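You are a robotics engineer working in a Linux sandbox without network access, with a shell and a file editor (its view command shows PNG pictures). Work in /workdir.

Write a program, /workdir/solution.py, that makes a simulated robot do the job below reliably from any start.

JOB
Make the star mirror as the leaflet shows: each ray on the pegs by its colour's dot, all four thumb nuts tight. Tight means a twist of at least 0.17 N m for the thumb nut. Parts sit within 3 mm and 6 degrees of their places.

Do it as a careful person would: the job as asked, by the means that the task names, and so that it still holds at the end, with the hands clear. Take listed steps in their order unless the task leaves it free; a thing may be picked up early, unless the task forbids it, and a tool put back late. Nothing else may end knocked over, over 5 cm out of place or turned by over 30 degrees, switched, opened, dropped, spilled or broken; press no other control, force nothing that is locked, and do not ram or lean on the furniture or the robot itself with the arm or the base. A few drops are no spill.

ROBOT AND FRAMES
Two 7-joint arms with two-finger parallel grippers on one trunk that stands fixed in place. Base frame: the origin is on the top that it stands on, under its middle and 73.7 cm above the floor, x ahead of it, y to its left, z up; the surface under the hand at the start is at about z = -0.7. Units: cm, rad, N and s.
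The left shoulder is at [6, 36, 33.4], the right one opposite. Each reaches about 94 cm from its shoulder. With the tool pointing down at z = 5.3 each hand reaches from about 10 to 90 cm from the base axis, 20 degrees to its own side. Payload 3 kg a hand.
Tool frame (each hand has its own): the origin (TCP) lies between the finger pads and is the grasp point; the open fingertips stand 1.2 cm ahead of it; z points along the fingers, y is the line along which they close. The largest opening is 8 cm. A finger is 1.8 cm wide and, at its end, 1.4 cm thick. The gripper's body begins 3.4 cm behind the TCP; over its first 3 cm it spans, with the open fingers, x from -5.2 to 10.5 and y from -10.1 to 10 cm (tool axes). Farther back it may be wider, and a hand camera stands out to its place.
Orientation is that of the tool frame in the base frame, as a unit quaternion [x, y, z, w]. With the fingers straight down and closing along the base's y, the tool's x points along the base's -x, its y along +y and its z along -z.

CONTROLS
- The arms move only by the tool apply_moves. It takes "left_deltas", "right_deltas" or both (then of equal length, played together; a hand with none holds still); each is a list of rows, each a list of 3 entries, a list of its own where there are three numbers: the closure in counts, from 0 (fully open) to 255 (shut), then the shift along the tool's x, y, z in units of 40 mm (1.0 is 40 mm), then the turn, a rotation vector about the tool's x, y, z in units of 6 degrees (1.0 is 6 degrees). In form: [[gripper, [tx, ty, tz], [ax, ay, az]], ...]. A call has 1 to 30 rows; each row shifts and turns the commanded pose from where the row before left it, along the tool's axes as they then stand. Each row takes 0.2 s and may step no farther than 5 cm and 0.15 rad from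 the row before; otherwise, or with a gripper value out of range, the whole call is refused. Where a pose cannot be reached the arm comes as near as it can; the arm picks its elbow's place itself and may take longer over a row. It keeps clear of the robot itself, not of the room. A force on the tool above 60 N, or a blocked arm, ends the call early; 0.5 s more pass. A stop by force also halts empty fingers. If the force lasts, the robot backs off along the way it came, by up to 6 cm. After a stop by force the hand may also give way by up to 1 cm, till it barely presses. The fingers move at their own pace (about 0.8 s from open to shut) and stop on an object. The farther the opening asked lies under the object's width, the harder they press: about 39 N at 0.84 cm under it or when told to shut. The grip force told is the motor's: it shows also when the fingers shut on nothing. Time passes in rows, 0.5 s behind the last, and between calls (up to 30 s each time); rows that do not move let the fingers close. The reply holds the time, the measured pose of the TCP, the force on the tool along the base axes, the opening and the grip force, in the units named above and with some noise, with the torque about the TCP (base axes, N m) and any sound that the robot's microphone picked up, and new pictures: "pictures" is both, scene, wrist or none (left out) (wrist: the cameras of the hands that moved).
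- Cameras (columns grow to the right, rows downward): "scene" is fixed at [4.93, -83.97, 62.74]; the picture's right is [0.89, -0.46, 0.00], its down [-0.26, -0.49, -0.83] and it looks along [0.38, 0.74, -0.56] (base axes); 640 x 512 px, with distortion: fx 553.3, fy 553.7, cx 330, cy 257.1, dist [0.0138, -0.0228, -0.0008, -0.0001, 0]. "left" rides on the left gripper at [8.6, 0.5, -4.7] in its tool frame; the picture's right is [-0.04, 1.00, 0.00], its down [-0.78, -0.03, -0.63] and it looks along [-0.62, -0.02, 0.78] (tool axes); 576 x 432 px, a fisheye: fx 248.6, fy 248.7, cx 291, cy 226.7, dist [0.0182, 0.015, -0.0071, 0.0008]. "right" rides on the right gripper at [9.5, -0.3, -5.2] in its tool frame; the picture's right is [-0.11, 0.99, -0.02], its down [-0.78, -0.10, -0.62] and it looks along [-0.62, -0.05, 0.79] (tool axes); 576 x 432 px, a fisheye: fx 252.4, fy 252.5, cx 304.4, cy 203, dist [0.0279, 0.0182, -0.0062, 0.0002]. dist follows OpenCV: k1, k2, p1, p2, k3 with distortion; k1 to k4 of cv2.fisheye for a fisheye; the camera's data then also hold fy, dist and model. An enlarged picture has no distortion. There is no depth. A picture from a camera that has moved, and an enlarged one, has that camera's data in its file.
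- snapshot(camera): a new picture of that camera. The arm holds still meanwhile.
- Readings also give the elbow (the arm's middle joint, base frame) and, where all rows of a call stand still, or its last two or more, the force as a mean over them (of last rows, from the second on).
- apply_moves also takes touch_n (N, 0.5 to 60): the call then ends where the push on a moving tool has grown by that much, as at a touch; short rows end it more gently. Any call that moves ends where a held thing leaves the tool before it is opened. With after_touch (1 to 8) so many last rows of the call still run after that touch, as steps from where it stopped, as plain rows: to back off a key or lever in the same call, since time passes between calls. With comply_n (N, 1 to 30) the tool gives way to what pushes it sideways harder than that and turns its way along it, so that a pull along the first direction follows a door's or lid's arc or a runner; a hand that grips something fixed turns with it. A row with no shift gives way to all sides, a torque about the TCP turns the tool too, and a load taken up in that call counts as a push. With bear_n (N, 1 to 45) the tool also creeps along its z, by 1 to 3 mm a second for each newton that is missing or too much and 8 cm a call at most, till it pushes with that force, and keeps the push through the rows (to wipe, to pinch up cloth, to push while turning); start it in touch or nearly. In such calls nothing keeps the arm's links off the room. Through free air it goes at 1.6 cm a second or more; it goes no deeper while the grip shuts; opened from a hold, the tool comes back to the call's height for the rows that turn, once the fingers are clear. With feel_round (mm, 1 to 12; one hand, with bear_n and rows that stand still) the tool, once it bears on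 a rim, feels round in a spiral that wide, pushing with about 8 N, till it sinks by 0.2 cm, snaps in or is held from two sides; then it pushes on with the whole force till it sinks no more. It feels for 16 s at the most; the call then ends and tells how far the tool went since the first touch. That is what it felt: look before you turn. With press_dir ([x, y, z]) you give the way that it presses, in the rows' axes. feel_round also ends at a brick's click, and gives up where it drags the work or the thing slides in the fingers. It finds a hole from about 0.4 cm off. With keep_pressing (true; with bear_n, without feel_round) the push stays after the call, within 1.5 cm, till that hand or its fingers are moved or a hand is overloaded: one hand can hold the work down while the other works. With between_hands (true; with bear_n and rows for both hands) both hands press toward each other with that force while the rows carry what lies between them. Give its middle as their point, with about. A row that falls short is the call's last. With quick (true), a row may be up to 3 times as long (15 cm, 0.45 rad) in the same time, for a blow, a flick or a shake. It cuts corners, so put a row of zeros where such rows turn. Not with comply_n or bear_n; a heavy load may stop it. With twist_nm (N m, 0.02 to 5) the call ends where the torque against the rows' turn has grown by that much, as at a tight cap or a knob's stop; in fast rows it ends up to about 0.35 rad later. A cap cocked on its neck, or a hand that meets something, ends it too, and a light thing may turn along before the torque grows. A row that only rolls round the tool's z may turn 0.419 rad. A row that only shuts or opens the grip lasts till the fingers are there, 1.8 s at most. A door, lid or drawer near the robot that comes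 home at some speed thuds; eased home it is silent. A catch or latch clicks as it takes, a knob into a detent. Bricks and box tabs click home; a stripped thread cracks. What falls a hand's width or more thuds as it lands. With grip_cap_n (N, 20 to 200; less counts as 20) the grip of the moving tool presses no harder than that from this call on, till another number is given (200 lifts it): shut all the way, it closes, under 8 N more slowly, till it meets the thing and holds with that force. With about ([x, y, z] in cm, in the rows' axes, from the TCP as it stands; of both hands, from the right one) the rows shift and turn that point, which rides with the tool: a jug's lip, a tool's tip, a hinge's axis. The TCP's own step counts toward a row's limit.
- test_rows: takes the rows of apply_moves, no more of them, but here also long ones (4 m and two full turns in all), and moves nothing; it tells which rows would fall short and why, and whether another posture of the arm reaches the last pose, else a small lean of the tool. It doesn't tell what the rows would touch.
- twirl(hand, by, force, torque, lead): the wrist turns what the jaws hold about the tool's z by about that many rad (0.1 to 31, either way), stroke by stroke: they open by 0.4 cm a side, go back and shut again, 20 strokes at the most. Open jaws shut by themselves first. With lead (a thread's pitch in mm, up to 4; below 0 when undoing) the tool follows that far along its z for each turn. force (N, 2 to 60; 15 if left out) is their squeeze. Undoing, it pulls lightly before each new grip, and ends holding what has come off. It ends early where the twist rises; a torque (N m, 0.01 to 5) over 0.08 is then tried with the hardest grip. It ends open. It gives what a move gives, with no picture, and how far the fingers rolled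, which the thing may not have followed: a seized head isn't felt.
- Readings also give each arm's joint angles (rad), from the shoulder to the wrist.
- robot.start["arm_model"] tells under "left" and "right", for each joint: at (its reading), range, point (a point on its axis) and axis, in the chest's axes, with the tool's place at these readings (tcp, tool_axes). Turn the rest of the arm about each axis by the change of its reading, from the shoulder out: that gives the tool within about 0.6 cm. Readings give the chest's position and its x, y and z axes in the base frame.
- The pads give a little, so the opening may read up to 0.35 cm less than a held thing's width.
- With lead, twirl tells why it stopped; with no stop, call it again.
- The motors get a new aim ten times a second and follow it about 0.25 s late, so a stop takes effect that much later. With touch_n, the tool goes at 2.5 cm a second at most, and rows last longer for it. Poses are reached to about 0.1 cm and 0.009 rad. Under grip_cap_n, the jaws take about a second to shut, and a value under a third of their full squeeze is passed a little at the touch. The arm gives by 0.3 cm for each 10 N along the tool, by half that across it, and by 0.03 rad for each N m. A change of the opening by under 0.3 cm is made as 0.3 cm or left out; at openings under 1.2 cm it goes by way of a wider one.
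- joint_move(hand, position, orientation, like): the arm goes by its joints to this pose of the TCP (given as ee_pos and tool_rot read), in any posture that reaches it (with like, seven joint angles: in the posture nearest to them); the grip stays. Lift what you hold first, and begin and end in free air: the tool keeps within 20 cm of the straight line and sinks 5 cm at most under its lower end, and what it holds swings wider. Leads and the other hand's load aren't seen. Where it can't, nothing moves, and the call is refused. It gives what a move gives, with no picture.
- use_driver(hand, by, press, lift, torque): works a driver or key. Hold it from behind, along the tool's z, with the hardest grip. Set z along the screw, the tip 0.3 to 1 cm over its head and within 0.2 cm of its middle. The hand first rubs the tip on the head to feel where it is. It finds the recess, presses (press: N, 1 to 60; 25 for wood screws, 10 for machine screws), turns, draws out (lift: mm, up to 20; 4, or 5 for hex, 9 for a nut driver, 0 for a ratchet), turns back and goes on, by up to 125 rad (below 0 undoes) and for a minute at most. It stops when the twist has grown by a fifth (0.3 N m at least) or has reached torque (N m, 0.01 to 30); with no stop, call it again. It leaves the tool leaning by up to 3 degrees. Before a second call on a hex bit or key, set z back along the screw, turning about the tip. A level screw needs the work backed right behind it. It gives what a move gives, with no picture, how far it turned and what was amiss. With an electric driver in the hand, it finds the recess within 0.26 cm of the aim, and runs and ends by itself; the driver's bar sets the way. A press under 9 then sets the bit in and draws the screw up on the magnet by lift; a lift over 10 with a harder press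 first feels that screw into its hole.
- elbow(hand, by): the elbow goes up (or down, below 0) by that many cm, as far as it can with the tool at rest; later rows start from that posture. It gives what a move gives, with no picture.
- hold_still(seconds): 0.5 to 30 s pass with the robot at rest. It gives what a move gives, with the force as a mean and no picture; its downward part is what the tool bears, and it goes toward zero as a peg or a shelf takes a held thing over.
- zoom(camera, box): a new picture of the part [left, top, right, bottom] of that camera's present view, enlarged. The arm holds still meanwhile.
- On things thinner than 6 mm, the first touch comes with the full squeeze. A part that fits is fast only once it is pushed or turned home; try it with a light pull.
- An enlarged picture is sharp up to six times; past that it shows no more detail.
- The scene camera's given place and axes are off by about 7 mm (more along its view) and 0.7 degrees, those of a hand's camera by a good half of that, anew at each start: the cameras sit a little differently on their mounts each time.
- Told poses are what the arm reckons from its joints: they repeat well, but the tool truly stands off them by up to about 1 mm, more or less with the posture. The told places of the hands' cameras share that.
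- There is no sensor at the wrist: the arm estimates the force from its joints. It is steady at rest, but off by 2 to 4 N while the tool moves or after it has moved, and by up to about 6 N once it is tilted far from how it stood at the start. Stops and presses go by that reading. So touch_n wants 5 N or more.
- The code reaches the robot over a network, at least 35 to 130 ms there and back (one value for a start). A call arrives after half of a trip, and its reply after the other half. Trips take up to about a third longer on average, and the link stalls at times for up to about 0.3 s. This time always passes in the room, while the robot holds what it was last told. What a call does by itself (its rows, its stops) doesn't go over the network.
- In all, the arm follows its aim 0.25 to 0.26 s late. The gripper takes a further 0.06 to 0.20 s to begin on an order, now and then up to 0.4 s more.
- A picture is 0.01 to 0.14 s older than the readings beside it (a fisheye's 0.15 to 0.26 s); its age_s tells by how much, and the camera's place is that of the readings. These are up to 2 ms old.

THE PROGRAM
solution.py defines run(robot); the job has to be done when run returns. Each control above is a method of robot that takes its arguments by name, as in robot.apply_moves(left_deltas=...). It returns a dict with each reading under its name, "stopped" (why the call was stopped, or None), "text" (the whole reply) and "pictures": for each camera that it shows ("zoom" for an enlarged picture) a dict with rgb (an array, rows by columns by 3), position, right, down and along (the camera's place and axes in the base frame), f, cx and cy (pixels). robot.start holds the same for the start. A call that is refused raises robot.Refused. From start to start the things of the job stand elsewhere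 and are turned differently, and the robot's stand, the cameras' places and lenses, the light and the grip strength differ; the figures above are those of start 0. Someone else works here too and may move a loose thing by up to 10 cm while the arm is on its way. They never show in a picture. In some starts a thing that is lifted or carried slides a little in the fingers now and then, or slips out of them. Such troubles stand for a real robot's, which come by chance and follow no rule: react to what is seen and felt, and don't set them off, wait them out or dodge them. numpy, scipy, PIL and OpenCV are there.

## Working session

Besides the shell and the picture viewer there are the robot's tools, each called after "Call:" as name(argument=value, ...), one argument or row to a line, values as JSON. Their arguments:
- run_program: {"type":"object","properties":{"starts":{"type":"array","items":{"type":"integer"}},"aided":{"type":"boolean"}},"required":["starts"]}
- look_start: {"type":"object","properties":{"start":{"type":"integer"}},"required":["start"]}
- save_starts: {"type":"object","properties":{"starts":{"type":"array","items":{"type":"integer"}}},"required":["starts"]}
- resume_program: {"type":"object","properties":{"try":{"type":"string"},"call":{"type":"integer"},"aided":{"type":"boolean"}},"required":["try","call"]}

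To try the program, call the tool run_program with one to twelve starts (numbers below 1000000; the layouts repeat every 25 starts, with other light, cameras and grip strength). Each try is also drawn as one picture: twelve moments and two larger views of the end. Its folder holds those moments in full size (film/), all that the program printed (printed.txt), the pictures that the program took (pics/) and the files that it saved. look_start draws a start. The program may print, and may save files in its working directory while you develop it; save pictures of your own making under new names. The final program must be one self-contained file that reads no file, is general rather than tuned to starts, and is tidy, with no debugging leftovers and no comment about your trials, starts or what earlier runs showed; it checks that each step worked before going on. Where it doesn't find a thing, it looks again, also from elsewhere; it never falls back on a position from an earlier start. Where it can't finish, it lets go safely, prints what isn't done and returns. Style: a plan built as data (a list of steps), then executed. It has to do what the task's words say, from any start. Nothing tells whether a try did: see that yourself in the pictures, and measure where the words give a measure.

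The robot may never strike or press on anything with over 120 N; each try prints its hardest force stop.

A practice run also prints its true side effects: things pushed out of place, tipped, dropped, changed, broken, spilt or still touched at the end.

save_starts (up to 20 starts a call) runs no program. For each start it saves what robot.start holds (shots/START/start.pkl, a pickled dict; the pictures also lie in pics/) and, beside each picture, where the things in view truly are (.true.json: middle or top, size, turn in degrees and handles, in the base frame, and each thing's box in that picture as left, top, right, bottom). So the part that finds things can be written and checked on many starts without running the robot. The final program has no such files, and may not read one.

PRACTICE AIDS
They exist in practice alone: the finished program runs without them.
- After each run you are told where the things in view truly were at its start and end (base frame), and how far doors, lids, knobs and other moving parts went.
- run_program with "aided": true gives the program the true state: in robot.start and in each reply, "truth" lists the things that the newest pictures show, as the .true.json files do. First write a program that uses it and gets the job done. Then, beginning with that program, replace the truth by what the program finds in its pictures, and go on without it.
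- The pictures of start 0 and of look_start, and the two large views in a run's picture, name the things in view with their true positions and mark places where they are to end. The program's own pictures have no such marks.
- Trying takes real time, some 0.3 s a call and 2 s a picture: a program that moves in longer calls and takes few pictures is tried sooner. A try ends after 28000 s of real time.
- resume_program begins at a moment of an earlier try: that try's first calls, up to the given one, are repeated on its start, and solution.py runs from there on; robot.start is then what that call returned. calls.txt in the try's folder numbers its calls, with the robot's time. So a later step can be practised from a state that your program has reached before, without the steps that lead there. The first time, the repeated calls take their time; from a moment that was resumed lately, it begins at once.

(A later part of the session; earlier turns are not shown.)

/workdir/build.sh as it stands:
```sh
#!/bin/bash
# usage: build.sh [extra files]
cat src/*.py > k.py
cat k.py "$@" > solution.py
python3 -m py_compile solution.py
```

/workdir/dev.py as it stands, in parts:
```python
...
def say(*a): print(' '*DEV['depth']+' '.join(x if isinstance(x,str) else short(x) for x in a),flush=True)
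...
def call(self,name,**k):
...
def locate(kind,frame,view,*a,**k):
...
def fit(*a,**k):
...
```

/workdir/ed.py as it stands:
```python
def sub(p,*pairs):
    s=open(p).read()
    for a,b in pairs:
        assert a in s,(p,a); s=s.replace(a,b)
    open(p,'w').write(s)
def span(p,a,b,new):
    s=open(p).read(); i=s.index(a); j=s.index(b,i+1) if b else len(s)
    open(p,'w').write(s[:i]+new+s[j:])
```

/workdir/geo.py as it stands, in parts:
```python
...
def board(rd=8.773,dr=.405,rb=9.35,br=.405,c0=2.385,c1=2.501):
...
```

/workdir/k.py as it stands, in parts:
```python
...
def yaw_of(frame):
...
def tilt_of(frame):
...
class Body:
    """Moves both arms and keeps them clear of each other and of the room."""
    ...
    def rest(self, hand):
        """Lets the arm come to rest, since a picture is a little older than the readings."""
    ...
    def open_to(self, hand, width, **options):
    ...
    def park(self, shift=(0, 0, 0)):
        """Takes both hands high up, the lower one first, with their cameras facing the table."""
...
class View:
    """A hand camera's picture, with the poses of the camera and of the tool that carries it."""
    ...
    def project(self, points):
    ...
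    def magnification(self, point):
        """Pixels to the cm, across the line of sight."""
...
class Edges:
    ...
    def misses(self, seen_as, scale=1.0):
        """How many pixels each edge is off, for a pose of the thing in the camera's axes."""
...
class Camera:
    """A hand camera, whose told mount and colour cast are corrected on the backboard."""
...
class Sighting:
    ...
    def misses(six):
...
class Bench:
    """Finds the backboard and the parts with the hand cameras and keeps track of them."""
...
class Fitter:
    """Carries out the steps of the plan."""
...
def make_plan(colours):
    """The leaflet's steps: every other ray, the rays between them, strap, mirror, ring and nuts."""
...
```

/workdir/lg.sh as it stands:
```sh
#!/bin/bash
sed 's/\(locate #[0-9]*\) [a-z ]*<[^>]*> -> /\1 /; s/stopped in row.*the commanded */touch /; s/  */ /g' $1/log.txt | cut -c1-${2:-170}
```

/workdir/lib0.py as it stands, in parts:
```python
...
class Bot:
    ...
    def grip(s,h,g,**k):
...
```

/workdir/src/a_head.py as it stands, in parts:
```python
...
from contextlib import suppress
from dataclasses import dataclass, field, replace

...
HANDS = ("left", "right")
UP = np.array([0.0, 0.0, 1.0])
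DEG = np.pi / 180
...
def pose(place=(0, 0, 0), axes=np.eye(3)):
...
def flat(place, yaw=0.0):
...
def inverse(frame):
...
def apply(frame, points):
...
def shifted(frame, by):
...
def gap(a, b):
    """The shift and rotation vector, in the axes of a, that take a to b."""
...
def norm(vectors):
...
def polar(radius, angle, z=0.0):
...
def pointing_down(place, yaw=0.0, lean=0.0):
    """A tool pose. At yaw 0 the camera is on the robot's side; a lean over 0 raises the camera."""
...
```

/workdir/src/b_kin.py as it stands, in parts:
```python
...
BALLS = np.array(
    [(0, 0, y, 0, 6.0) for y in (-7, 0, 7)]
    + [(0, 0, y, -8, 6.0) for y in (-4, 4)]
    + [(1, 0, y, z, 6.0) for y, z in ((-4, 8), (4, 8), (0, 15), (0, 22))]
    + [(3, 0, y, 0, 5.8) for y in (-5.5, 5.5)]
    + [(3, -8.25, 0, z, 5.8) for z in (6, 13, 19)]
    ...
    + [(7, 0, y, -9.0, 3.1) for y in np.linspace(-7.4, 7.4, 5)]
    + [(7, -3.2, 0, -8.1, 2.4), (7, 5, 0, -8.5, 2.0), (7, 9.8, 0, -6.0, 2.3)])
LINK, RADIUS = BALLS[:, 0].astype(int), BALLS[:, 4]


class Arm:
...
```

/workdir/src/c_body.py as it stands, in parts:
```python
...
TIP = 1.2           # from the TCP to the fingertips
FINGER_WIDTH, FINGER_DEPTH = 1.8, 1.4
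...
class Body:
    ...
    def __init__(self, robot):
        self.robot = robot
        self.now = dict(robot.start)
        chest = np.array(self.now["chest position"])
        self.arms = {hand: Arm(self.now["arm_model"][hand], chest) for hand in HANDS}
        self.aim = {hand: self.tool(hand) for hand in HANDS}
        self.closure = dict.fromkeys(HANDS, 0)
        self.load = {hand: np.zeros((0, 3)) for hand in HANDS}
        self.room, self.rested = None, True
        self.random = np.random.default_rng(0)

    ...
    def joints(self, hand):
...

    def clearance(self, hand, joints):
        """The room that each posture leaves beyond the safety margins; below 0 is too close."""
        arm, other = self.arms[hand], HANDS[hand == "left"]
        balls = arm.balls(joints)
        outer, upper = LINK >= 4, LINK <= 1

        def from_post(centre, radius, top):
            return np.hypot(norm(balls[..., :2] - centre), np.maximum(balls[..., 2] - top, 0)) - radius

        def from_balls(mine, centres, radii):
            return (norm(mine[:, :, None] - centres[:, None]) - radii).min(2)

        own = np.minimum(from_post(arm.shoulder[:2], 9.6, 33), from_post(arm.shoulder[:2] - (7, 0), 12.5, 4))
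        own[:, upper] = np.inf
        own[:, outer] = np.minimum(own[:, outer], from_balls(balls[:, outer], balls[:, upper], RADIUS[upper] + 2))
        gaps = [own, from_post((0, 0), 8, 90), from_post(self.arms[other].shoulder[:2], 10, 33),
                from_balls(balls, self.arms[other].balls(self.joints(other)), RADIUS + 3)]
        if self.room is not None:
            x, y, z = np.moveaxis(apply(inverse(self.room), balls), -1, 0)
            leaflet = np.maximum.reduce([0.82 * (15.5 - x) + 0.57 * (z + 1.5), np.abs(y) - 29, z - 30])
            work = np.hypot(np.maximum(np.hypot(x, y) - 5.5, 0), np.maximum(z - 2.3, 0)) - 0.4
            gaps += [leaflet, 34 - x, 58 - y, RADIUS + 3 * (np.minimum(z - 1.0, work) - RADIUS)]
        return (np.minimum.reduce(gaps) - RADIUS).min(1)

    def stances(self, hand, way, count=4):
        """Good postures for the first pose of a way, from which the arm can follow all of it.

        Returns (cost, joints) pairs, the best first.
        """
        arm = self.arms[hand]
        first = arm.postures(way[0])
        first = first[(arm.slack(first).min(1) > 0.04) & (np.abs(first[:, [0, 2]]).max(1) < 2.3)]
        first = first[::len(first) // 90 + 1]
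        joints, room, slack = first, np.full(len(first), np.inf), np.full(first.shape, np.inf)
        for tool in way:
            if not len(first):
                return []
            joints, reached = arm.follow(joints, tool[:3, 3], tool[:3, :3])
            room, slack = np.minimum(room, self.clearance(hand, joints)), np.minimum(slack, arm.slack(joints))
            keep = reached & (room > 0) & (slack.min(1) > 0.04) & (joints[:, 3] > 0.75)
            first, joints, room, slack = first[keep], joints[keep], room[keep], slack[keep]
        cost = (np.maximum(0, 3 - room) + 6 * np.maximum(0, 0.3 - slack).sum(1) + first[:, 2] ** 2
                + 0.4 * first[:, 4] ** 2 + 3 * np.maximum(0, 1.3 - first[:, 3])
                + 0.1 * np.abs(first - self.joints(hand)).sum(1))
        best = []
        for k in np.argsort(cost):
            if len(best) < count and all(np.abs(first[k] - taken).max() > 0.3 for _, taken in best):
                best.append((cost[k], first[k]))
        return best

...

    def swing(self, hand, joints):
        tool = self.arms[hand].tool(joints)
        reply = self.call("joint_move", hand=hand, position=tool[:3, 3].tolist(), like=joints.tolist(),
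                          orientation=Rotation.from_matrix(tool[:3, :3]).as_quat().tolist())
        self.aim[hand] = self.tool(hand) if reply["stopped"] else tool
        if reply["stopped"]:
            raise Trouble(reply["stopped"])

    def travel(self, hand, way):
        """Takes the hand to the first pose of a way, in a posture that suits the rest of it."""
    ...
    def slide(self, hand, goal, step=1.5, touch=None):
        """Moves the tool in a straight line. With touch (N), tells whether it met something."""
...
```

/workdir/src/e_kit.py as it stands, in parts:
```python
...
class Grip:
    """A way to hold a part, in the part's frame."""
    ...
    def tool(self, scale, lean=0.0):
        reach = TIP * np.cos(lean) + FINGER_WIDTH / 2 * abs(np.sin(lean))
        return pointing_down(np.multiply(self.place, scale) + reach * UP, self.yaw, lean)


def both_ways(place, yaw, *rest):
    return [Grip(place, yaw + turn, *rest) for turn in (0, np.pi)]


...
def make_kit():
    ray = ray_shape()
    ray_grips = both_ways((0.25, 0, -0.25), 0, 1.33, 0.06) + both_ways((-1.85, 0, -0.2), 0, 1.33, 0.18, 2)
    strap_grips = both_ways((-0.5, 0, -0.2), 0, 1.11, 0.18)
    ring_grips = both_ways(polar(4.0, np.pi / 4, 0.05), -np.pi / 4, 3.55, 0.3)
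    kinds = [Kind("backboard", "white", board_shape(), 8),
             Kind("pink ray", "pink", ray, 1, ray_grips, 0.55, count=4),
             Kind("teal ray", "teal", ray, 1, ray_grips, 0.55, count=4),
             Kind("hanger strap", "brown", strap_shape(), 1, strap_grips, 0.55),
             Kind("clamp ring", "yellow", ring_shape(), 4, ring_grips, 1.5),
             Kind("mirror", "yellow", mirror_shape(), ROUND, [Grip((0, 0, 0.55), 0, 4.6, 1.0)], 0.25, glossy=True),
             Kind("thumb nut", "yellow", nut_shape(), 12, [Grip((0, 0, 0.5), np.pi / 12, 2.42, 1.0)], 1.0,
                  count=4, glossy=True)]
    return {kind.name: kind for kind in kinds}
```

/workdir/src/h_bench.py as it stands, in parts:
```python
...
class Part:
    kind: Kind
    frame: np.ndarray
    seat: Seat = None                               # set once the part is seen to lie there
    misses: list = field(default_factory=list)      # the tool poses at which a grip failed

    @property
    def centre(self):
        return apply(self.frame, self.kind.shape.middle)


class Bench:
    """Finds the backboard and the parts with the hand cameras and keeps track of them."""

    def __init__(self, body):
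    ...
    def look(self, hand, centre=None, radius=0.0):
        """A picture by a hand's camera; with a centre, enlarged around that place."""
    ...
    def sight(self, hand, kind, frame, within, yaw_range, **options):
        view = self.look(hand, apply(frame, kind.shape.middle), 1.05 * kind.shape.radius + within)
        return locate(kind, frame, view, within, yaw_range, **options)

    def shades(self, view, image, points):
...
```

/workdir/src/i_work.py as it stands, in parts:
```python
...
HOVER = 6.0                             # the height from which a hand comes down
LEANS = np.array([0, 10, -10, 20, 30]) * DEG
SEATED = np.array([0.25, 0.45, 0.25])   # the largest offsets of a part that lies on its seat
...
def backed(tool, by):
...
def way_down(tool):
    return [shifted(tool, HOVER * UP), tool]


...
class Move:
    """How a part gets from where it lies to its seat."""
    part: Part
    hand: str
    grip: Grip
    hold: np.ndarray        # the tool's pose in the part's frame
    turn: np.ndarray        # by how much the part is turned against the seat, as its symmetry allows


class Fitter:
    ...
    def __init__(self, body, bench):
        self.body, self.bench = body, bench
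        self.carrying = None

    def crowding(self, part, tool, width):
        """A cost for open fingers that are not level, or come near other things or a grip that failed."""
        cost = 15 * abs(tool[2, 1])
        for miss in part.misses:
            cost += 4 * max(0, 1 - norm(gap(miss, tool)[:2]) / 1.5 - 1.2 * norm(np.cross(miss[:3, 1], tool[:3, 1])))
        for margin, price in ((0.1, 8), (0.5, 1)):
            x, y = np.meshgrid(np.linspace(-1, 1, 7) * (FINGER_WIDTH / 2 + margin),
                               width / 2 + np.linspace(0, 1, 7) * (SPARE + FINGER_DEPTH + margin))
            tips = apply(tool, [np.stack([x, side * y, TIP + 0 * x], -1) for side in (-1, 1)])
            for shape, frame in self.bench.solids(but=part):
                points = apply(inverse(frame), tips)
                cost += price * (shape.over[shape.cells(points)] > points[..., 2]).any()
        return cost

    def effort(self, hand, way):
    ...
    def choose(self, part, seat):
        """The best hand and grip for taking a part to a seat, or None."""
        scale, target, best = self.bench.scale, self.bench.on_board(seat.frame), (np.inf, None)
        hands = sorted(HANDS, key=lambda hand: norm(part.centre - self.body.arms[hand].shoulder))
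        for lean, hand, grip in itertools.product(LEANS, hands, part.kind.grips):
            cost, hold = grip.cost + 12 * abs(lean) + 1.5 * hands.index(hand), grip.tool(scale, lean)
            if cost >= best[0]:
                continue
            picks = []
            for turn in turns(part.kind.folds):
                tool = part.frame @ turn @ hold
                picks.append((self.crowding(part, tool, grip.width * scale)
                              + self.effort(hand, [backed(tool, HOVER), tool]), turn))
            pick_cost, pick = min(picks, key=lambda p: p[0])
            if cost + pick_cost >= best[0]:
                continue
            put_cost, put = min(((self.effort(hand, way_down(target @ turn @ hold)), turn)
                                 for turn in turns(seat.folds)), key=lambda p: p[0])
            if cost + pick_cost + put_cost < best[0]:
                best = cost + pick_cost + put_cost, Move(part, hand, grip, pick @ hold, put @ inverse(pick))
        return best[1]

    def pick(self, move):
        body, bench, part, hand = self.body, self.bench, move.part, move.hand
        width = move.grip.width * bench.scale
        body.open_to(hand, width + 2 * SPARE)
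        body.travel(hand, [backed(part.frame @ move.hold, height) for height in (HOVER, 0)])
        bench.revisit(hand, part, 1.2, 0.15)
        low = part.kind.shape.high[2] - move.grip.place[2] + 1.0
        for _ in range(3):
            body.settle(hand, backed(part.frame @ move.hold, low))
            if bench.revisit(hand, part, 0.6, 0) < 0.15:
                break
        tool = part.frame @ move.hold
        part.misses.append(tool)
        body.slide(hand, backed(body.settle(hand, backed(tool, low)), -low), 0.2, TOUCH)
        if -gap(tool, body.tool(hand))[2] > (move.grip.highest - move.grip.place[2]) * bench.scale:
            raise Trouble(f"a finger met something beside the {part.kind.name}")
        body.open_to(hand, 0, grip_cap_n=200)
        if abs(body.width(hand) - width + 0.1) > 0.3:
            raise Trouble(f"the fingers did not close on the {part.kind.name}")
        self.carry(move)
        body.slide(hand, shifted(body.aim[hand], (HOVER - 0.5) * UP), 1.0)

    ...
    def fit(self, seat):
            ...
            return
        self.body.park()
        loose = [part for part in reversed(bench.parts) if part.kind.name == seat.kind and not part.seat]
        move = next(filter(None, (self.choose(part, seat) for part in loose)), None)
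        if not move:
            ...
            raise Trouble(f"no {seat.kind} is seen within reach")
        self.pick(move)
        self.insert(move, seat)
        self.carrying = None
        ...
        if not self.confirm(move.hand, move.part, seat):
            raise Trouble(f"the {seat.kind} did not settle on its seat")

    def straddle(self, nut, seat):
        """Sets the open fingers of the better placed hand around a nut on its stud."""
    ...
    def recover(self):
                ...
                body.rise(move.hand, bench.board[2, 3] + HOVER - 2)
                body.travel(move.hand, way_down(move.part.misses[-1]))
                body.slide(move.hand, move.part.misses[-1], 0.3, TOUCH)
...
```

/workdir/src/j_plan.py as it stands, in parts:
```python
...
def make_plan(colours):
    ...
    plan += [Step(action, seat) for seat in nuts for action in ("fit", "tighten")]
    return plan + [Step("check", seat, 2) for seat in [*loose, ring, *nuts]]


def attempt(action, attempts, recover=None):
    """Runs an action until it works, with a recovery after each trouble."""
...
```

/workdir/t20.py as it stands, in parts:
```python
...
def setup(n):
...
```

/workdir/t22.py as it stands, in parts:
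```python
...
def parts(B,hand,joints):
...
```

View /workdir/m.png

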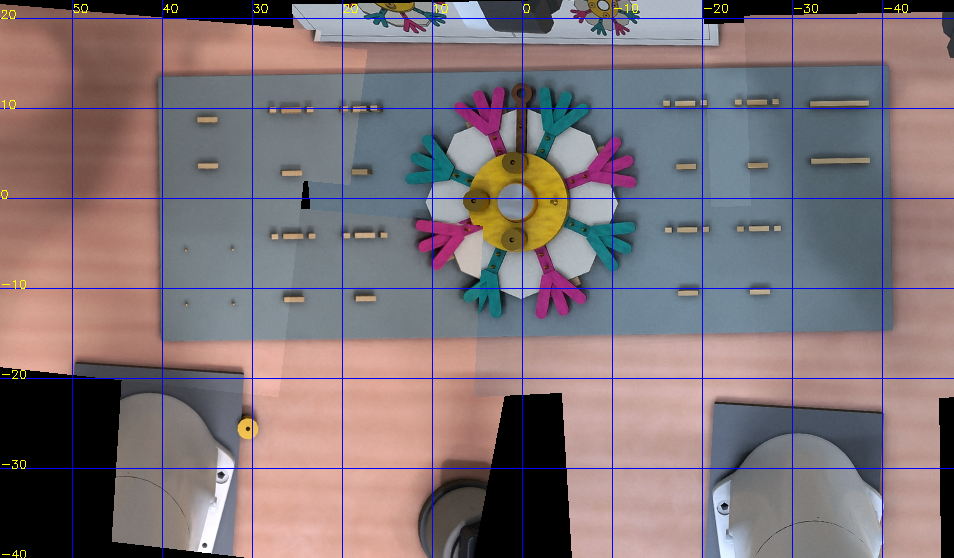

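```bash
cd /workdir && rm -rf src_bak2 && cp -r src src_bak2 && python3 - <<'E'
from ed import *
sub('src/b_kin.py',('''LINK, RADIUS = BALLS[:, 0].astype(int), BALLS[:, 4]
''','''LINK, RADIUS = BALLS[:, 0].astype(int), BALLS[:, 4]
PALM = norm(BALLS[:, :4] - (7, 0, 0, -5.8)) < 0.1       # the robot keeps this one well away from its bases
'''))
span('src/c_body.py','    def clearance','    def stances','''    def clearance(self, hand, joints):
        """The room that each posture leaves beyond the safety margins; below 0 is too close."""
        other = HANDS[hand == "left"]
        balls = self.arms[hand].balls(joints)
        outer, upper = LINK >= 4, LINK <= 1

        def from_post(centre, radius, top):
            return np.hypot(np.maximum(norm(balls[..., :2] - centre[:2]) - radius, 0), np.maximum(balls[..., 2] - top, 0))

        def from_base(shoulder):
            column = from_post(shoulder, 0, shoulder[2]) - 9.0 - 4.8 * PALM
            return np.minimum(column, from_post(shoulder - (7, 0, 0), 0, 4) - 12.5)

        def from_balls(mine, centres, radii):
            return (norm(mine[:, :, None] - centres[:, None]) - radii).min(2)

        own = np.where(upper, np.inf, from_base(self.arms[hand].shoulder))
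        own[:, outer] = np.minimum(own[:, outer], from_balls(balls[:, outer], balls[:, upper], RADIUS[upper] + 5))
        gaps = [own, from_post((0, 0), 0, 90) - 8, from_base(self.arms[other].shoulder),
                from_balls(balls, self.arms[other].balls(self.joints(other)), RADIUS + 4)]
        if self.room is not None:
            x, y, z = np.moveaxis(apply(inverse(self.room), balls), -1, 0)
            centre = self.room[:3, 3]
            leaflet = np.maximum.reduce([0.82 * (15.5 - x) + 0.57 * (z + 1.5), np.abs(y) - 29, z - 30])
            mat = norm(np.maximum(np.stack([np.abs(x) - 16.5, np.abs(y) - 43.5, z - 0.2], -1), 0))
            posts = self.clutter + [(centre, 14.5, centre[2] + 1.0), (centre, 5.9, centre[2] + 2.7)]
            ground = np.minimum.reduce([z + 1.4, mat] + [from_post(*post) for post in posts])
            gaps += [leaflet, 34 - x, 58 - y, RADIUS + 3 * (ground - RADIUS)]
        return (np.minimum.reduce(gaps) - RADIUS).min(1)

''')
sub('src/c_body.py',('''        self.room, self.rested = None, True
''','''        self.room = None        # the backboard's pose, which tells where the mat, leaflet and walls are
        self.clutter = []       # the centre, radius and top of each loose part
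        self.rested = True
'''))
span('src/c_body.py','    def swing','        self.aim[hand] = self.tool(hand) if reply','''    def swing(self, hand, joints, halvings=4):
        """Moves the joints evenly to a posture; in shorter stretches, if the robot finds no way at once."""
        tool = self.arms[hand].tool(joints)
        try:
            reply = self.call("joint_move", hand=hand, position=tool[:3, 3].tolist(), like=joints.tolist(),
                              orientation=Rotation.from_matrix(tool[:3, :3]).as_quat().tolist())
        except Refusal:
            if not halvings:
                raise
            for end in ((self.joints(hand) + joints) / 2, joints):
                self.swing(hand, end, halvings - 1)
            return
''')
span('src/e_kit.py','        reach = TIP * np.cos(lean)','\n\ndef both_ways','''        """The tool's pose that brings the lowest edge of the fingertips to the place."""
        sine, cosine = abs(np.sin(lean)), np.cos(lean)
        back, up = max(0, TIP * sine - FINGER_WIDTH / 2 * cosine), TIP * cosine + FINGER_WIDTH / 2 * sine
        return pointing_down(np.multiply(self.place, scale) + polar(back, self.yaw, up), self.yaw, lean)
''')
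sub('src/h_bench.py',('''    seat: Seat = None                               # set once the part is seen to lie there
    misses: list = field(default_factory=list)      # the tool poses at which a grip failed
''','''    seat: Seat = None       # set once the part is seen to lie there
'''))
sub('src/a_head.py',('dataclass, field, replace','dataclass, replace'))
sub('src/i_work.py',
('LEANS = np.array([0, 10, -10, 20, 30]) * DEG','LEANS = np.array([0, 10, -10, 20, -20, 30, 45, 52, 60]) * DEG'),
('''    return [shifted(tool, HOVER * UP), tool]
''','''    """The pose from which a hand comes down to a tool pose, and that pose."""
    return [shifted(tool, HOVER * np.r_[-tool[:2, 2] / 2, 1]), tool]
'''),
('''as its symmetry allows
''','''as its symmetry allows
    source: np.ndarray      # the tool's pose where it takes the part
'''),
('''        self.carrying = None

    def crowding(self, part, tool, width):''','''        self.carrying = None
        self.failed = []        # the moves that failed since the last part was seated

    def crowding(self, part, hand, tool, width):'''),
('''        for miss in part.misses:
            cost += 4 * max(0, 1 - norm(gap(miss, tool)[:2]) / 1.5 - 1.2 * norm(np.cross(miss[:3, 1], tool[:3, 1])))
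''','''        for move in self.failed:
            off = gap(move.source, tool)
            near = 1 - norm(off[:2]) / 1.5
            cost += 4 * max(0, near - 1.2 * norm(np.cross(move.source[:3, 1], tool[:3, 1])))
            cost += 3 * max(0, near - norm(off[3:]) / 0.5) * (move.hand == hand)
'''),
('''                picks.append((self.crowding(part, tool, grip.width * scale)
                              + self.effort(hand, [backed(tool, HOVER), tool]), turn))
            pick_cost, pick = min''','''                picks.append((self.crowding(part, hand, tool, grip.width * scale)
                              + self.effort(hand, way_down(tool)), turn, tool))
            pick_cost, pick, source = min'''),
('put @ inverse(pick))','put @ inverse(pick), source)'),
('body.travel(hand, [backed(part.frame @ move.hold, height) for height in (HOVER, 0)])','body.travel(hand, way_down(move.source))'),
('''        tool = part.frame @ move.hold
        part.misses.append(tool)
''','''        tool = move.source = part.frame @ move.hold
'''),
('body.slide(hand, shifted(body.aim[hand], (HOVER - 0.5) * UP), 1.0)','body.slide(hand, way_down(body.aim[hand])[0], 1.1)'),
('''        loose = [part for part in reversed(bench.parts) if part.kind.name == seat.kind and not part.seat]
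''','''        loose = [part for part in reversed(bench.parts) if not part.seat]
        self.body.clutter = [(part.centre, part.kind.shape.radius, part.top + 0.3) for part in loose]
        loose = [part for part in loose if part.kind.name == seat.kind]
'''),
('''        self.pick(move)
''','''        self.failed.append(move)
        self.pick(move)
'''),
('''did not settle on its seat")
''','''did not settle on its seat")
        self.failed.clear()
'''),
('move.part.misses[-1]','move.source'),
)
sub('src/h_bench.py',('''        return apply(self.frame, self.kind.shape.middle)
''','''        return apply(self.frame, self.kind.shape.middle)

    @property
    def top(self):
        return apply(self.frame, self.kind.shape.points)[:, 2].max()
'''))
E
./build.sh dev.py x2.py; cat > t23.py <<'E'
from t20 import *
n=int(sys.argv[1]); R,B,N,F=setup(n); seats=[s.seat for s in make_plan(['pink']*8) if s.action=='check']
p=[p for p in N.parts if p.kind.name=='thumb nut'][0]; N.parts=[p]; rng=np.random.default_rng(0)
print('board',N.board[:3,3]); bs=(-75,-50,-25,0,25,50,75); print('   ',' '.join('%5d'%b for b in bs))
for r in (11,12,13,14,15,16,18):
    row=[]; t=time.time()
    for b in bs:
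        c=np.array([6,36,0])+polar(r,b*DEG); x,y,_=apply(inverse(N.board),c); on=abs(x)<16.8*N.scale and abs(y)<44*N.scale
        p.frame=flat(c+UP*(N.board[2,3]-(.85 if on else 1.72)),rng.uniform(0,1)); m=F.choose(p,seats[-1-rng.integers(4)])
        row.append(('%s%3.0f'%(m.hand[0],np.arcsin(m.source[2,0])/DEG) if m else '  --')+' m'[int(on)])
    print(r,' '.join(row),'%.1fs'%((time.time()-t)/7))
E
(python3 t23.py 0 > o1.txt &  python3 t23.py 5 > o2.txt; wait); cat o1.txt o2.txt
```

```text
board [36.74 -3.77  1.  ]
      -75   -50   -25     0    25    50    75
11 l 60  l 60    --    --    --    --    --  0.9s
12 l 60  l 60  r 52    --    --    --    --  0.9s
13 l 52  l 52  l 52  l 52  l 52    --    --  1.1s
14 l 52  l 45  l 45  l 45  r 45    --    --  1.0s
15 r-20  r-20  r-20m r-20  l-20    --    --  1.0s
16 r-20  r-10  r-10m r-10  l-10    --    --  1.0s
18 l-10  r-10  r -0m r-10m l-10    --    --  1.1s
board [34.61  3.57  0.9 ]
      -75   -50   -25     0    25    50    75
11 l 60    --    --    --    --    --    --  0.8s
12 l 60  l 60  l 52    --    --    --    --  1.2s
13 l 52  l 52  l 52  l 52m l 52  l 52    --  1.0s
14 l 45  l 45  l 52m l 52m l 52m l 52    --  1.2s
15 r-20  r-20  r-20m r-20m l 52m l 20    --  1.1s
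16 r-20  r-10  r-10m r-10m l-10m l-20    --  1.1s
18 l-10  r-10  r -0m r-10m l-10m l 20    --  1.1s
```

```bash
cd /workdir && python3 - <<'E'
from ed import *
sub('src/j_plan.py',('[*loose, ring, *nuts]','loose + nuts'))
E
cat > x4.py <<'E'
@wrapped
def run(robot):
    body=Body(robot); bench=Bench(body); F=Fitter(body,bench)
    attempt(bench.measure,3); attempt(bench.take_stock,3)
    seats=[s.seat for s in make_plan(['pink']*8) if s.action=='tighten']
    bench.parts.sort(key=lambda p:-norm(p.centre[:2]-(6,36)))
    attempt(lambda:F.fit(seats[3]),3,F.recover)
    body.park()
E
./build.sh dev.py x4.py; (python3 t23.py 7 > o1.txt &  python3 t23.py 1 > o2.txt; wait); cat o1.txt o2.txt
```

```text
board [33.34 18.41  0.9 ]
      -75   -50   -25     0    25    50    75
11   --    --    --m   --m   --m   --m   --  0.9s
12   --    --    --m   --m   --m   --m   --  0.9s
13 l 52    --  l 52m l 52m l 52m l 52m l 52  1.0s
14 l 45  l 45  r 45m l 52m l 52m l 52m l 45  1.2s
15 r-20  r-20  r-20m r-20m l 52m l 52m l 45  1.2s
16 l-10  r-10  r-10m r-10m l 45m l-10m l-10  1.1s
18 r-10  r-10m r -0m r-10m l-10m l-10m l-10  1.2s
board [37.67 10.66  1.3 ]
      -75   -50   -25     0    25    50    75
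11 r 60  l 60    --    --    --  l 60    --  0.8s
12 l 60  l 60    --    --    --    --    --  1.0s
13 l 52  l 52  l 52  l 52  l 52  l 52  l 52  1.1s
14 l 52  l 52  l 45  l 45  l 45  l 45  l 52  1.2s
15 r-20  r-20  r 30  r 30  l 45  l 45  l 45  1.2s
16 r-20  r-10  r-10  r-10  l-10  l-10  l-10  1.0s
18 r-10  r-10  r -0m r-10m l-10  l-10  l 10  1.2s
```

Call:
run_program(
  starts=[0,5],
)

```text
start 0: the program ran to its end; ended at 145 s after 129 calls; force stops 0; side effects: none; picture: runs/022_start0/film.png
truly, at the start (base frame, cm): forked ray middle [28.1, 21.5, 1.1], turned 15.0 degrees; forked ray middle [31.0, -22.4, 1.1], turned -166.0 degrees; forked ray middle [45.6, -29.5, 1.1], turned 16.0 degrees; forked ray middle [44.6, -21.1, 1.1], turned -1.0 degrees; forked ray middle [28.0, 14.0, 1.1], turned 10.0 degrees; forked ray middle [41.9, 22.4, 1.1], turned 15.0 degrees; forked ray middle [42.8, 14.8, 1.1], turned 170.0 degrees; forked ray middle [31.9, -29.9, 1.1], turned -174.0 degrees; hanger strap middle [41.4, 31.8, 1.1], turned 68.0 degrees; round mirror middle [27.0, -41.5, 0.9], turned -39.0 degrees; clamp ring middle [46.4, -38.0, 1.2], turned -102.0 degrees; thumb nut middle [24.6, 34.8, 0.8], turned -161.0 degrees; thumb nut middle [31.5, 30.2, 0.8], turned -47.0 degrees; thumb nut middle [28.6, 39.0, -0.1], turned 166.0 degrees; leaflet middle [64.8, -1.3, 13.5], turned -87.0 degrees; eight-sided backboard middle [36.8, -3.9, 1.6], turned -86.0 degrees
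truly, at the end (base frame, cm): forked ray middle [28.1, 21.5, 1.1], turned 15.0 degrees; forked ray middle [31.0, -22.4, 1.1], turned -166.0 degrees; forked ray middle [45.6, -29.5, 1.1], turned 16.0 degrees; forked ray middle [44.6, -21.1, 1.1], turned -1.0 degrees; forked ray middle [28.0, 14.0, 1.1], turned 10.0 degrees; forked ray middle [41.9, 22.4, 1.1], turned 15.0 degrees; forked ray middle [42.8, 14.8, 1.1], turned 170.0 degrees; forked ray middle [31.9, -29.9, 1.1], turned -174.0 degrees; hanger strap middle [41.4, 31.8, 1.1], turned 68.0 degrees; round mirror middle [27.0, -41.5, 0.9], turned -39.0 degrees; clamp ring middle [46.4, -38.0, 1.2], turned -102.0 degrees; thumb nut middle [10.0, 25.3, -0.1], turned 132.0 degrees; thumb nut middle [24.6, 34.8, 0.8], turned -161.0 degrees; thumb nut middle [31.5, 30.2, 0.8], turned -47.0 degrees; thumb nut middle [28.6, 39.0, -0.1], turned 166.0 degrees; eight-sided backboard middle [36.8, -3.9, 1.6], turned -86.0 degrees
CRASH

start 5: the program ran to its end; ended at 118 s after 110 calls; force stops 0; side effects: none; picture: runs/022_start5/film.png
truly, at the start (base frame, cm): forked ray middle [42.3, -14.5, 1.0], turned 1.0 degrees; forked ray middle [27.0, 21.8, 1.0], turned 179.0 degrees; forked ray middle [40.5, 30.4, 1.0], turned 178.0 degrees; forked ray middle [27.0, 29.4, 1.0], turned 172.0 degrees; forked ray middle [28.2, -23.4, 1.0], turned 3.0 degrees; forked ray middle [28.7, -14.9, 1.0], turned 2.0 degrees; forked ray middle [40.5, 22.1, 1.0], turned 6.0 degrees; forked ray middle [42.7, -22.3, 1.0], turned -176.0 degrees; hanger strap middle [39.8, 39.2, 1.0], turned -81.0 degrees; round mirror middle [28.5, -35.0, 0.8], turned -3.0 degrees; clamp ring middle [43.5, -31.4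, 1.1], turned -61.0 degrees; thumb nut middle [19.9, 38.1, 0.7], turned -117.0 degrees; thumb nut middle [22.2, 43.4, 0.7], turned 148.0 degrees; thumb nut middle [27.7, 34.0, 0.7], turned 176.0 degrees; thumb nut middle [32.7, 48.6, -0.2], turned 150.0 degrees; leaflet middle [62.9, 7.1, 12.5], turned -89.0 degrees
truly, at the end (base frame, cm): forked ray middle [42.3, -14.5, 1.0], turned 1.0 degrees; forked ray middle [27.0, 21.8, 1.0], turned 179.0 degrees; forked ray middle [40.5, 30.4, 1.0], turned 178.0 degrees; forked ray middle [27.0, 29.4, 1.0], turned 172.0 degrees; forked ray middle [28.2, -23.4, 1.0], turned 3.0 degrees; forked ray middle [28.7, -14.9, 1.0], turned 2.0 degrees; forked ray middle [40.5, 22.1, 1.0], turned 6.0 degrees; forked ray middle [42.7, -22.3, 1.0], turned -176.0 degrees; hanger strap middle [39.8, 39.2, 1.0], turned -81.0 degrees; round mirror middle [28.5, -35.0, 0.8], turned -3.0 degrees; clamp ring middle [43.5, -31.4, 1.1], turned -61.0 degrees; thumb nut middle [34.9, -0.8, 3.0], turned -145.0 degrees; thumb nut middle [22.2, 43.4, 0.7], turned 148.0 degrees; thumb nut middle [27.8, 33.8, 0.7], turned 174.0 degrees; thumb nut middle [32.7, 48.6, -0.2], turned 150.0 degrees
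```

```bash
cd /workdir && for s in 0 5; do ./lg.sh runs/022_start$s 230 | sed -n '/^fit/,$p' | head -48; done
```

```text
fit thumb nut at 270 @82 #94
 survey [thumb nut] @82 #94
 choose thumb nut<10.00 24.92 -0.38 y-17.9 t0.4> thumb nut at 270 -> {left thumb nut<10.00 24.92 -0.38 y-17.9 t0.4> <0.42 -0.42 1.84 y135.0 t60.0>}
 pick {left thumb nut<10.00 24.92 -0.38 y-17.9 t0.4> <0.42 -0.42 1.84 y135.0 t60.0>} @82 #94
 locate #98 S0.88<9.92 25.32 -0.53 y-17.4 t0.2> d [-0.2 0.36 -0.15 0.51 0.2 0.49] 0.1s
 locate #101 S0.89<9.89 25.41 -0.62 y-17.1 t4.7> d [-0.06 0.08 -0.09 2.19 4.02 0.16] 0.1s
 #106 apply_moves touch p <11.01 23.44 1.88 y116.3 t62.0>
 !! pick Trouble('a finger met something beside the thumb nut')
 !! fit Trouble('a finger met something beside the thumb nut')
Trouble: a finger met something beside the thumb nut
recover @111 #106
fit thumb nut at 270 @113 #107
 survey [thumb nut] @113 #107
 choose thumb nut<9.89 25.41 -0.62 y-17.1 t4.7> thumb nut at 270 -> {left thumb nut<9.89 25.41 -0.62 y-17.1 t4.7> <0.28 -0.28 1.91 y135.0 t52.0>}
 pick {left thumb nut<9.89 25.41 -0.62 y-17.1 t4.7> <0.28 -0.28 1.91 y135.0 t52.0>} @115 #108
 locate #111 S0.93<9.85 25.37 -0.61 y-17.2 t4.6> d [-0.03 -0.05 0.01 -0.09 0.01 -0.06] 0.1s
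 locate #114 S0.91<9.95 25.30 -0.55 y-17.3 t0.2> d [ 0.11 -0.04 0.07 -2.33 -3.8 -0.02] 0.1s
 !! pick Trouble('a finger met something beside the thumb nut')
 !! fit Trouble('a finger met something beside the thumb nut')
Trouble: a finger met something beside the thumb nut
recover @125 #116
fit thumb nut at 270 @129 #117
 survey [thumb nut] @129 #117
 choose thumb nut<9.95 25.30 -0.55 y-17.3 t0.2> thumb nut at 270 -> {left thumb nut<9.95 25.30 -0.55 y-17.3 t0.2> <0.42 -0.42 1.84 y135.0 t60.0>}
 pick {left thumb nut<9.95 25.30 -0.55 y-17.3 t0.2> <0.42 -0.42 1.84 y135.0 t60.0>} @132 #118
 locate #121 S0.88<9.93 25.30 -0.53 y-17.3 t0.1> d [-0.02 -0. 0.02 0.07 -0.18 -0.03] 0.2s
 locate #124 S0.85<9.96 25.34 -0.54 y-17.2 t0.1> d [ 0.03 0.05 -0.02 -0.09 0.03 0.13] 0.2s
 #128 apply_moves touch p <10.41 24.41 1.61 y117.7 t60.0>
 !! pick Trouble('a finger met something beside the thumb nut')
 !! fit Trouble('a finger met something beside the thumb nut')
Trouble: a finger met something beside the thumb nut
recover @144 #128
Traceback (most recent call last):
 File "solution.py", line 1654, in run
 try: main(robot)
 ~~~~^^^^^^^
 File "solution.py", line 1665, in run
 attempt(lambda:F.fit(seats[3]),3,F.recover)
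 ~~~~~~~^^^^^^^^^^^^^^^^^^^^^^^^^^^^^^^^^^^^
 File "solution.py", line 1538, in attempt
 return action()
 File "solution.py", line 1665, in <lambda>
 attempt(lambda:F.fit(seats[3]),3,F.recover)
 ~~~~~^^^^^^^^^^
 File "solution.py", line 1589, in g
 try: r=f(*a,**k)
 ~^^^^^^^^
 File "solution.py", line 1421, in fit
fit thumb nut at 270 @77 #83
 survey [thumb nut] @77 #83
 choose thumb nut<19.91 38.15 0.09 y2.9 t0.4> thumb nut at 270 -> {left thumb nut<19.91 38.15 0.09 y2.9 t0.4> <0.38 -0.10 1.92 y165.0 t52.0>}
 pick {left thumb nut<19.91 38.15 0.09 y2.9 t0.4> <0.38 -0.10 1.92 y165.0 t52.0>} @77 #83
 locate #87 S0.96<19.96 38.14 0.11 y2.8 t0.3> d [ 0.05 -0.02 0.02 0.39 -0.49 -0.1 ] 0.1s
 locate #90 S0.98<19.97 38.13 0.09 y2.8 t0.5> d [ 0. -0.01 -0.02 0.06 -0.24 0.02] 0.1s
 closed 2.11 60.80 [ 0.5 -1.1 -3. ] <20.34 38.06 2.06 y167.8 t51.7> [ 0.06 -0.04 -0.19 -0.01]
 insert {left thumb nut<19.97 38.13 0.09 y2.8 t0.5> <0.38 -0.10 1.92 y165.0 t52.0>} thumb nut at 270 @100 #94
 locate #96 S0.94<22.29 37.63 6.07 y2.5 t1.4> d [-0.01 0.01 -0.1 1.05 -0.52 -0.21] 0.2s
 board #99 0.94 [ 0.01 0.04 0.02 -0.03] 
 locate #102 S0.94<34.89 -0.80 4.67 y-27.4 t0.1> d [ 0.01 0. 0. -0.16 -0. -0.09] 0.1s
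 #104 apply_moves touch <35.18 -1.07 4.37 y137.1 t52.3>
 board #108 0.95 [-0.02 0.01 -0.02 -0.05] 
 locate #109 S0.95<34.88 -0.78 2.38 y-25.5 t0.2> d [-0.03 -0. -0.08 -0.18 -0.14 1.99] 0.2s
 offsets [0. 0.04 0.54]
 confirm left thumb nut<34.90 -0.79 2.46 y-27.5 t0.0> thumb nut at 270 -> True
END 129.10490679740906 117.6
```

```bash
cd /workdir && cat > x3.py <<'E'
@wrapped
def run(robot):
    B=Body(robot); B.room=flat((36.7,-3.8,1),3*DEG)
    B.open_to('left',3.1)
    B.travel('right',[pointing_down((40,-22,32),-90*DEG,110*DEG)])
    for k,(yaw,lean) in enumerate(((0,0),(90,0),(90,-40),(180,0))):
        try: B.travel('left',[pointing_down((38,8,26),yaw*DEG,lean*DEG)])
        except Trouble as e: say(str(e)); continue
        B.rest('left')
        p=B.call('snapshot',camera='right')['pictures']['right']; C=Camera(p,B.tool('right'))
        T=B.tool('left'); px=C.lens.project(apply(T,(0,0,-7))); m=11*C.lens.magnification(T[:3,3])
        z=B.call('zoom',camera='right',box=[int(px[0]-m),int(px[1]-m),int(px[0]+m),int(px[1]+m)])['pictures']['zoom']
        V=View(z,C,8); im=z['rgb'][...,::-1].copy()
        for x in range(-8,12,2):
            for zz in range(-14,3,2):
                cv2.circle(im,tuple(V.project(apply(T,(x,0,zz) if k in(0,3) else (-4,x,zz))).astype(int)),3 if x==0 or zz==0 else 1,(0,0,255),-1)
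        cv2.imwrite('hand%d.png'%k,im)
E
./build.sh dev.py x3.py
```

```text
(no output)
```

Call:
resume_program(
  try="016_start50",
  call=7,
)

```text
start 50: the program ran to its end; ended at 36 s after 20 calls; force stops 0; side effects: none; picture: runs/023_start50/film.png
truly, at the start (base frame, cm): forked ray middle [28.1, 21.5, 1.1], turned 15.0 degrees; forked ray middle [31.0, -22.4, 1.1], turned -166.0 degrees; forked ray middle [45.6, -29.4, 1.1], turned 16.0 degrees; forked ray middle [44.6, -21.1, 1.1], turned -1.0 degrees; forked ray middle [28.0, 14.0, 1.1], turned 10.0 degrees; forked ray middle [41.9, 22.5, 1.1], turned 15.0 degrees; forked ray middle [42.8, 14.8, 1.1], turned 170.0 degrees; forked ray middle [31.9, -29.9, 1.1], turned -174.0 degrees; hanger strap middle [41.4, 31.8, 1.1], turned 68.0 degrees; round mirror middle [27.0, -41.5, 0.9], turned -39.0 degrees; clamp ring middle [46.4, -38.0, 1.2], turned -102.0 degrees; thumb nut middle [31.5, 30.2, 0.8], turned -47.0 degrees; thumb nut middle [28.6, 39.1, -0.1], turned 166.0 degrees; leaflet middle [64.8, -1.3, 13.5], turned -87.0 degrees; eight-sided backboard middle [36.8, -3.8, 1.6], turned -86.0 degrees; mirror kit board middle [36.8, -3.8, 0.2], turned -86.0 degrees
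truly, at the end (base frame, cm): forked ray middle [28.1, 21.5, 1.1], turned 15.0 degrees; forked ray middle [31.0, -22.4, 1.1], turned -166.0 degrees; forked ray middle [45.6, -29.4, 1.1], turned 16.0 degrees; forked ray middle [44.6, -21.1, 1.1], turned -1.0 degrees; forked ray middle [28.0, 14.0, 1.1], turned 10.0 degrees; forked ray middle [41.9, 22.5, 1.1], turned 15.0 degrees; forked ray middle [42.8, 14.8, 1.1], turned 170.0 degrees; forked ray middle [31.9, -29.9, 1.1], turned -174.0 degrees; hanger strap middle [41.4, 31.8, 1.1], turned 68.0 degrees; round mirror middle [27.0, -41.5, 0.9], turned -39.0 degrees; clamp ring middle [46.4, -38.0, 1.2], turned -102.0 degrees; thumb nut middle [10.0, 25.3, -0.1], turned 132.0 degrees; thumb nut middle [24.6, 34.9, 0.8], turned -161.0 degrees; thumb nut middle [31.5, 30.2, 0.8], turned -47.0 degrees; thumb nut middle [28.6, 39.1, -0.1], turned 166.0 degrees; eight-sided backboard middle [36.8, -3.8, 1.6], turned -86.0 degrees
```

```bash
cd /workdir && cat runs/023*/log.txt | cut -c1-200; python3 mont.py 2 0.8 runs/023*/hand*.png
```

```text
END 19.974184036254883 35.5
```

View /workdir/m.png

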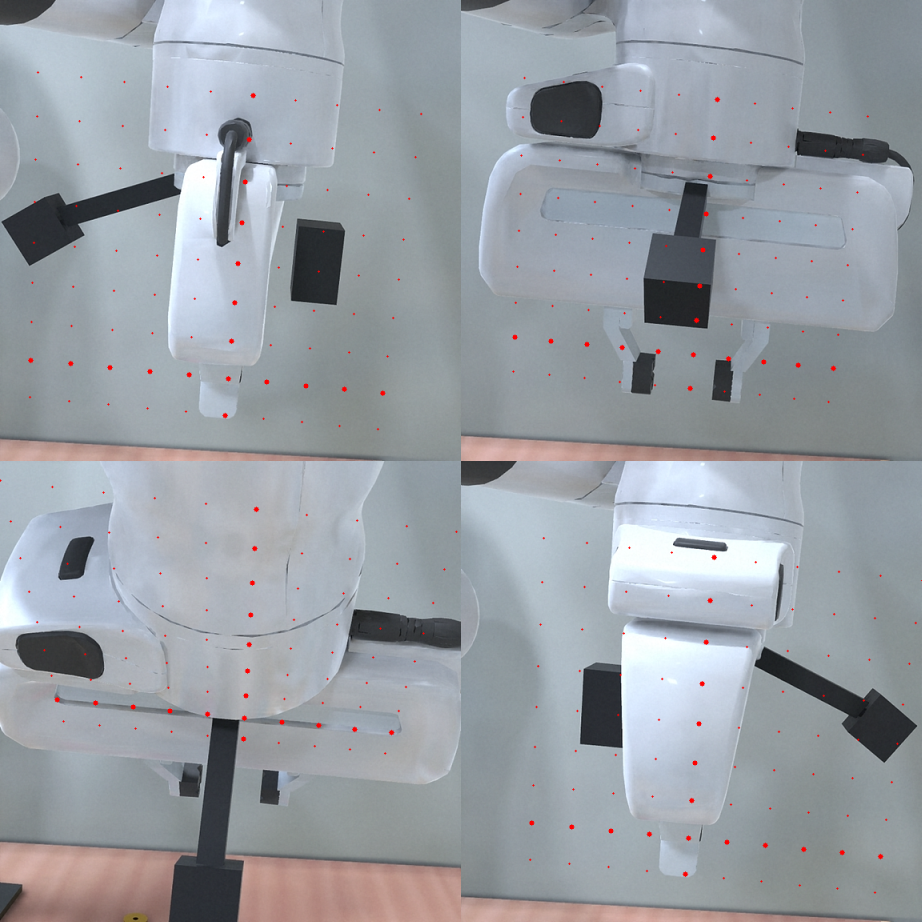

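```bash
cd /workdir && python3 - <<'E'
from ed import *
sub('src/b_kin.py',('''    + [(7, -3.2, 0, -8.1, 2.4), (7, 5''','''    + [(7, -4.8, y, z, 0.5) for y in (-1.8, 0, 1.8) for z in (-4.8, -8.2)]
    + [(7, -3.1, 0, -6.5, 2.2), (7, 5'''))
sub('src/c_body.py',('- 9.0 - 4.8 * PALM','- 8.6 - 5.1 * PALM'),('[z + 1.4, mat]','[z + 1.9, mat]'))
sub('src/e_kit.py',('Grip((0, 0, 0.5), np.pi / 12, 2.42, 1.0)','Grip((0, 0, 0.55), np.pi / 12, 2.42, 1.05)'))
sub('src/i_work.py',('45, 52, 60]','40, 46, 51, 56]'))
sub('src/h_bench.py',('''        view = self.look(hand, apply(frame, kind.shape.middle), 1.05 * kind.shape.radius + within)
        return locate(kind, frame, view, within, yaw_range, **options)
''','''        """Looks closely for a part near a pose. A tilt too slight to be measured counts as none."""
        middle = kind.shape.middle
        view = self.look(hand, apply(frame, middle), 1.05 * kind.shape.radius + within)
        found = locate(kind, frame, view, within, yaw_range, **options)
        if tilt_of(found.frame) * kind.shape.radius < 0.11:
            found.frame = flat(apply(found.frame, middle), yaw_of(found.frame)) @ pose(-middle)
        return found
'''))
E
./build.sh dev.py x4.py; sed -i 's/(11,12,13,14,15,16,18)/(11.2,12,12.5,13,13.5,14,15,16)/' t23.py; (python3 t23.py 0 > o1.txt &  python3 t23.py 5 > o2.txt; wait); cat o1.txt o2.txt; grep -h "backboard" runs/022_start0/log.txt | tail -2 | cut -c1-200; grep -m3 "touch\|as was" runs/022_start0/log.txt | cut -c1-250
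```

```text
board [36.74 -3.77  1.  ]
      -75   -50   -25     0    25    50    75
11.2   --  l 56    --    --    --    --    --  1.0s
12 l 51  l 51    --    --    --    --    --  1.2s
12.5 l 51  l 51    --    --  l 56    --    --  1.3s
13 l 51  l 51    --    --  l 56    --    --  1.2s
13.5 l 46  l 46    --  r 40    --    --    --  1.4s
14 l 46  l 46  r 40  r 40    --    --    --  1.3s
15 r-20  r-20  r-20m r-20  l-20    --    --  1.4s
16 r 20  r-10  r-10m r-10  l-10    --    --  1.2s
board [34.61  3.57  0.9 ]
      -75   -50   -25     0    25    50    75
11.2   --  l 56    --    --    --    --    --  1.1s
12 l 51  l 51    --    --    --    --    --  1.2s
12.5 l 51    --    --    --m   --    --    --  1.1s
13 l 51  l 51    --  r 46m   --    --    --  1.2s
13.5 l 46    --    --  r 40m l 46m   --    --  1.2s
14 l 46  r 40  l 46m r 40m l 46m   --    --  1.4s
15 r-20  r 20  r-20m r-20m l 40m l-20    --  1.5s
16 r 20  r-10  r-10m r-10m l-10m l 46    --  1.3s
 locate #47 backboard <36.79 -3.77 1.04 y4.6 t0.0> -> S0.98<36.93 -3.82 0.49 y4.3 t0.4> d [ 0.13 -0.06 -0.55  0.28  0.26 -0.31] 0.3s
 locate #50 backboard <36.79 -3.77 1.04 y4.6 t0.0> -> S0.97<36.77 -3.71 0.49 y4.3 t0.4> d [-0.01  0.06 -0.55 -0.17  0.34 -0.33] 0.1s
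   #30 apply_moves stopped in row 11 (left hand): the force on the tool changed by as much as was asked; the commanded   <36.78 -3.80 2.24 y-175.6 t0.2>
   #54 apply_moves stopped in row 11 (right hand): the force on the tool changed by as much as was asked; the commanded  <36.74 -3.85 2.22 y-175.9 t0.1>
    #106 apply_moves stopped in row 3 (left hand): the force on the tool changed by as much as was asked; the commanded p  <11.01 23.44 1.88 y116.3 t62.0>
```

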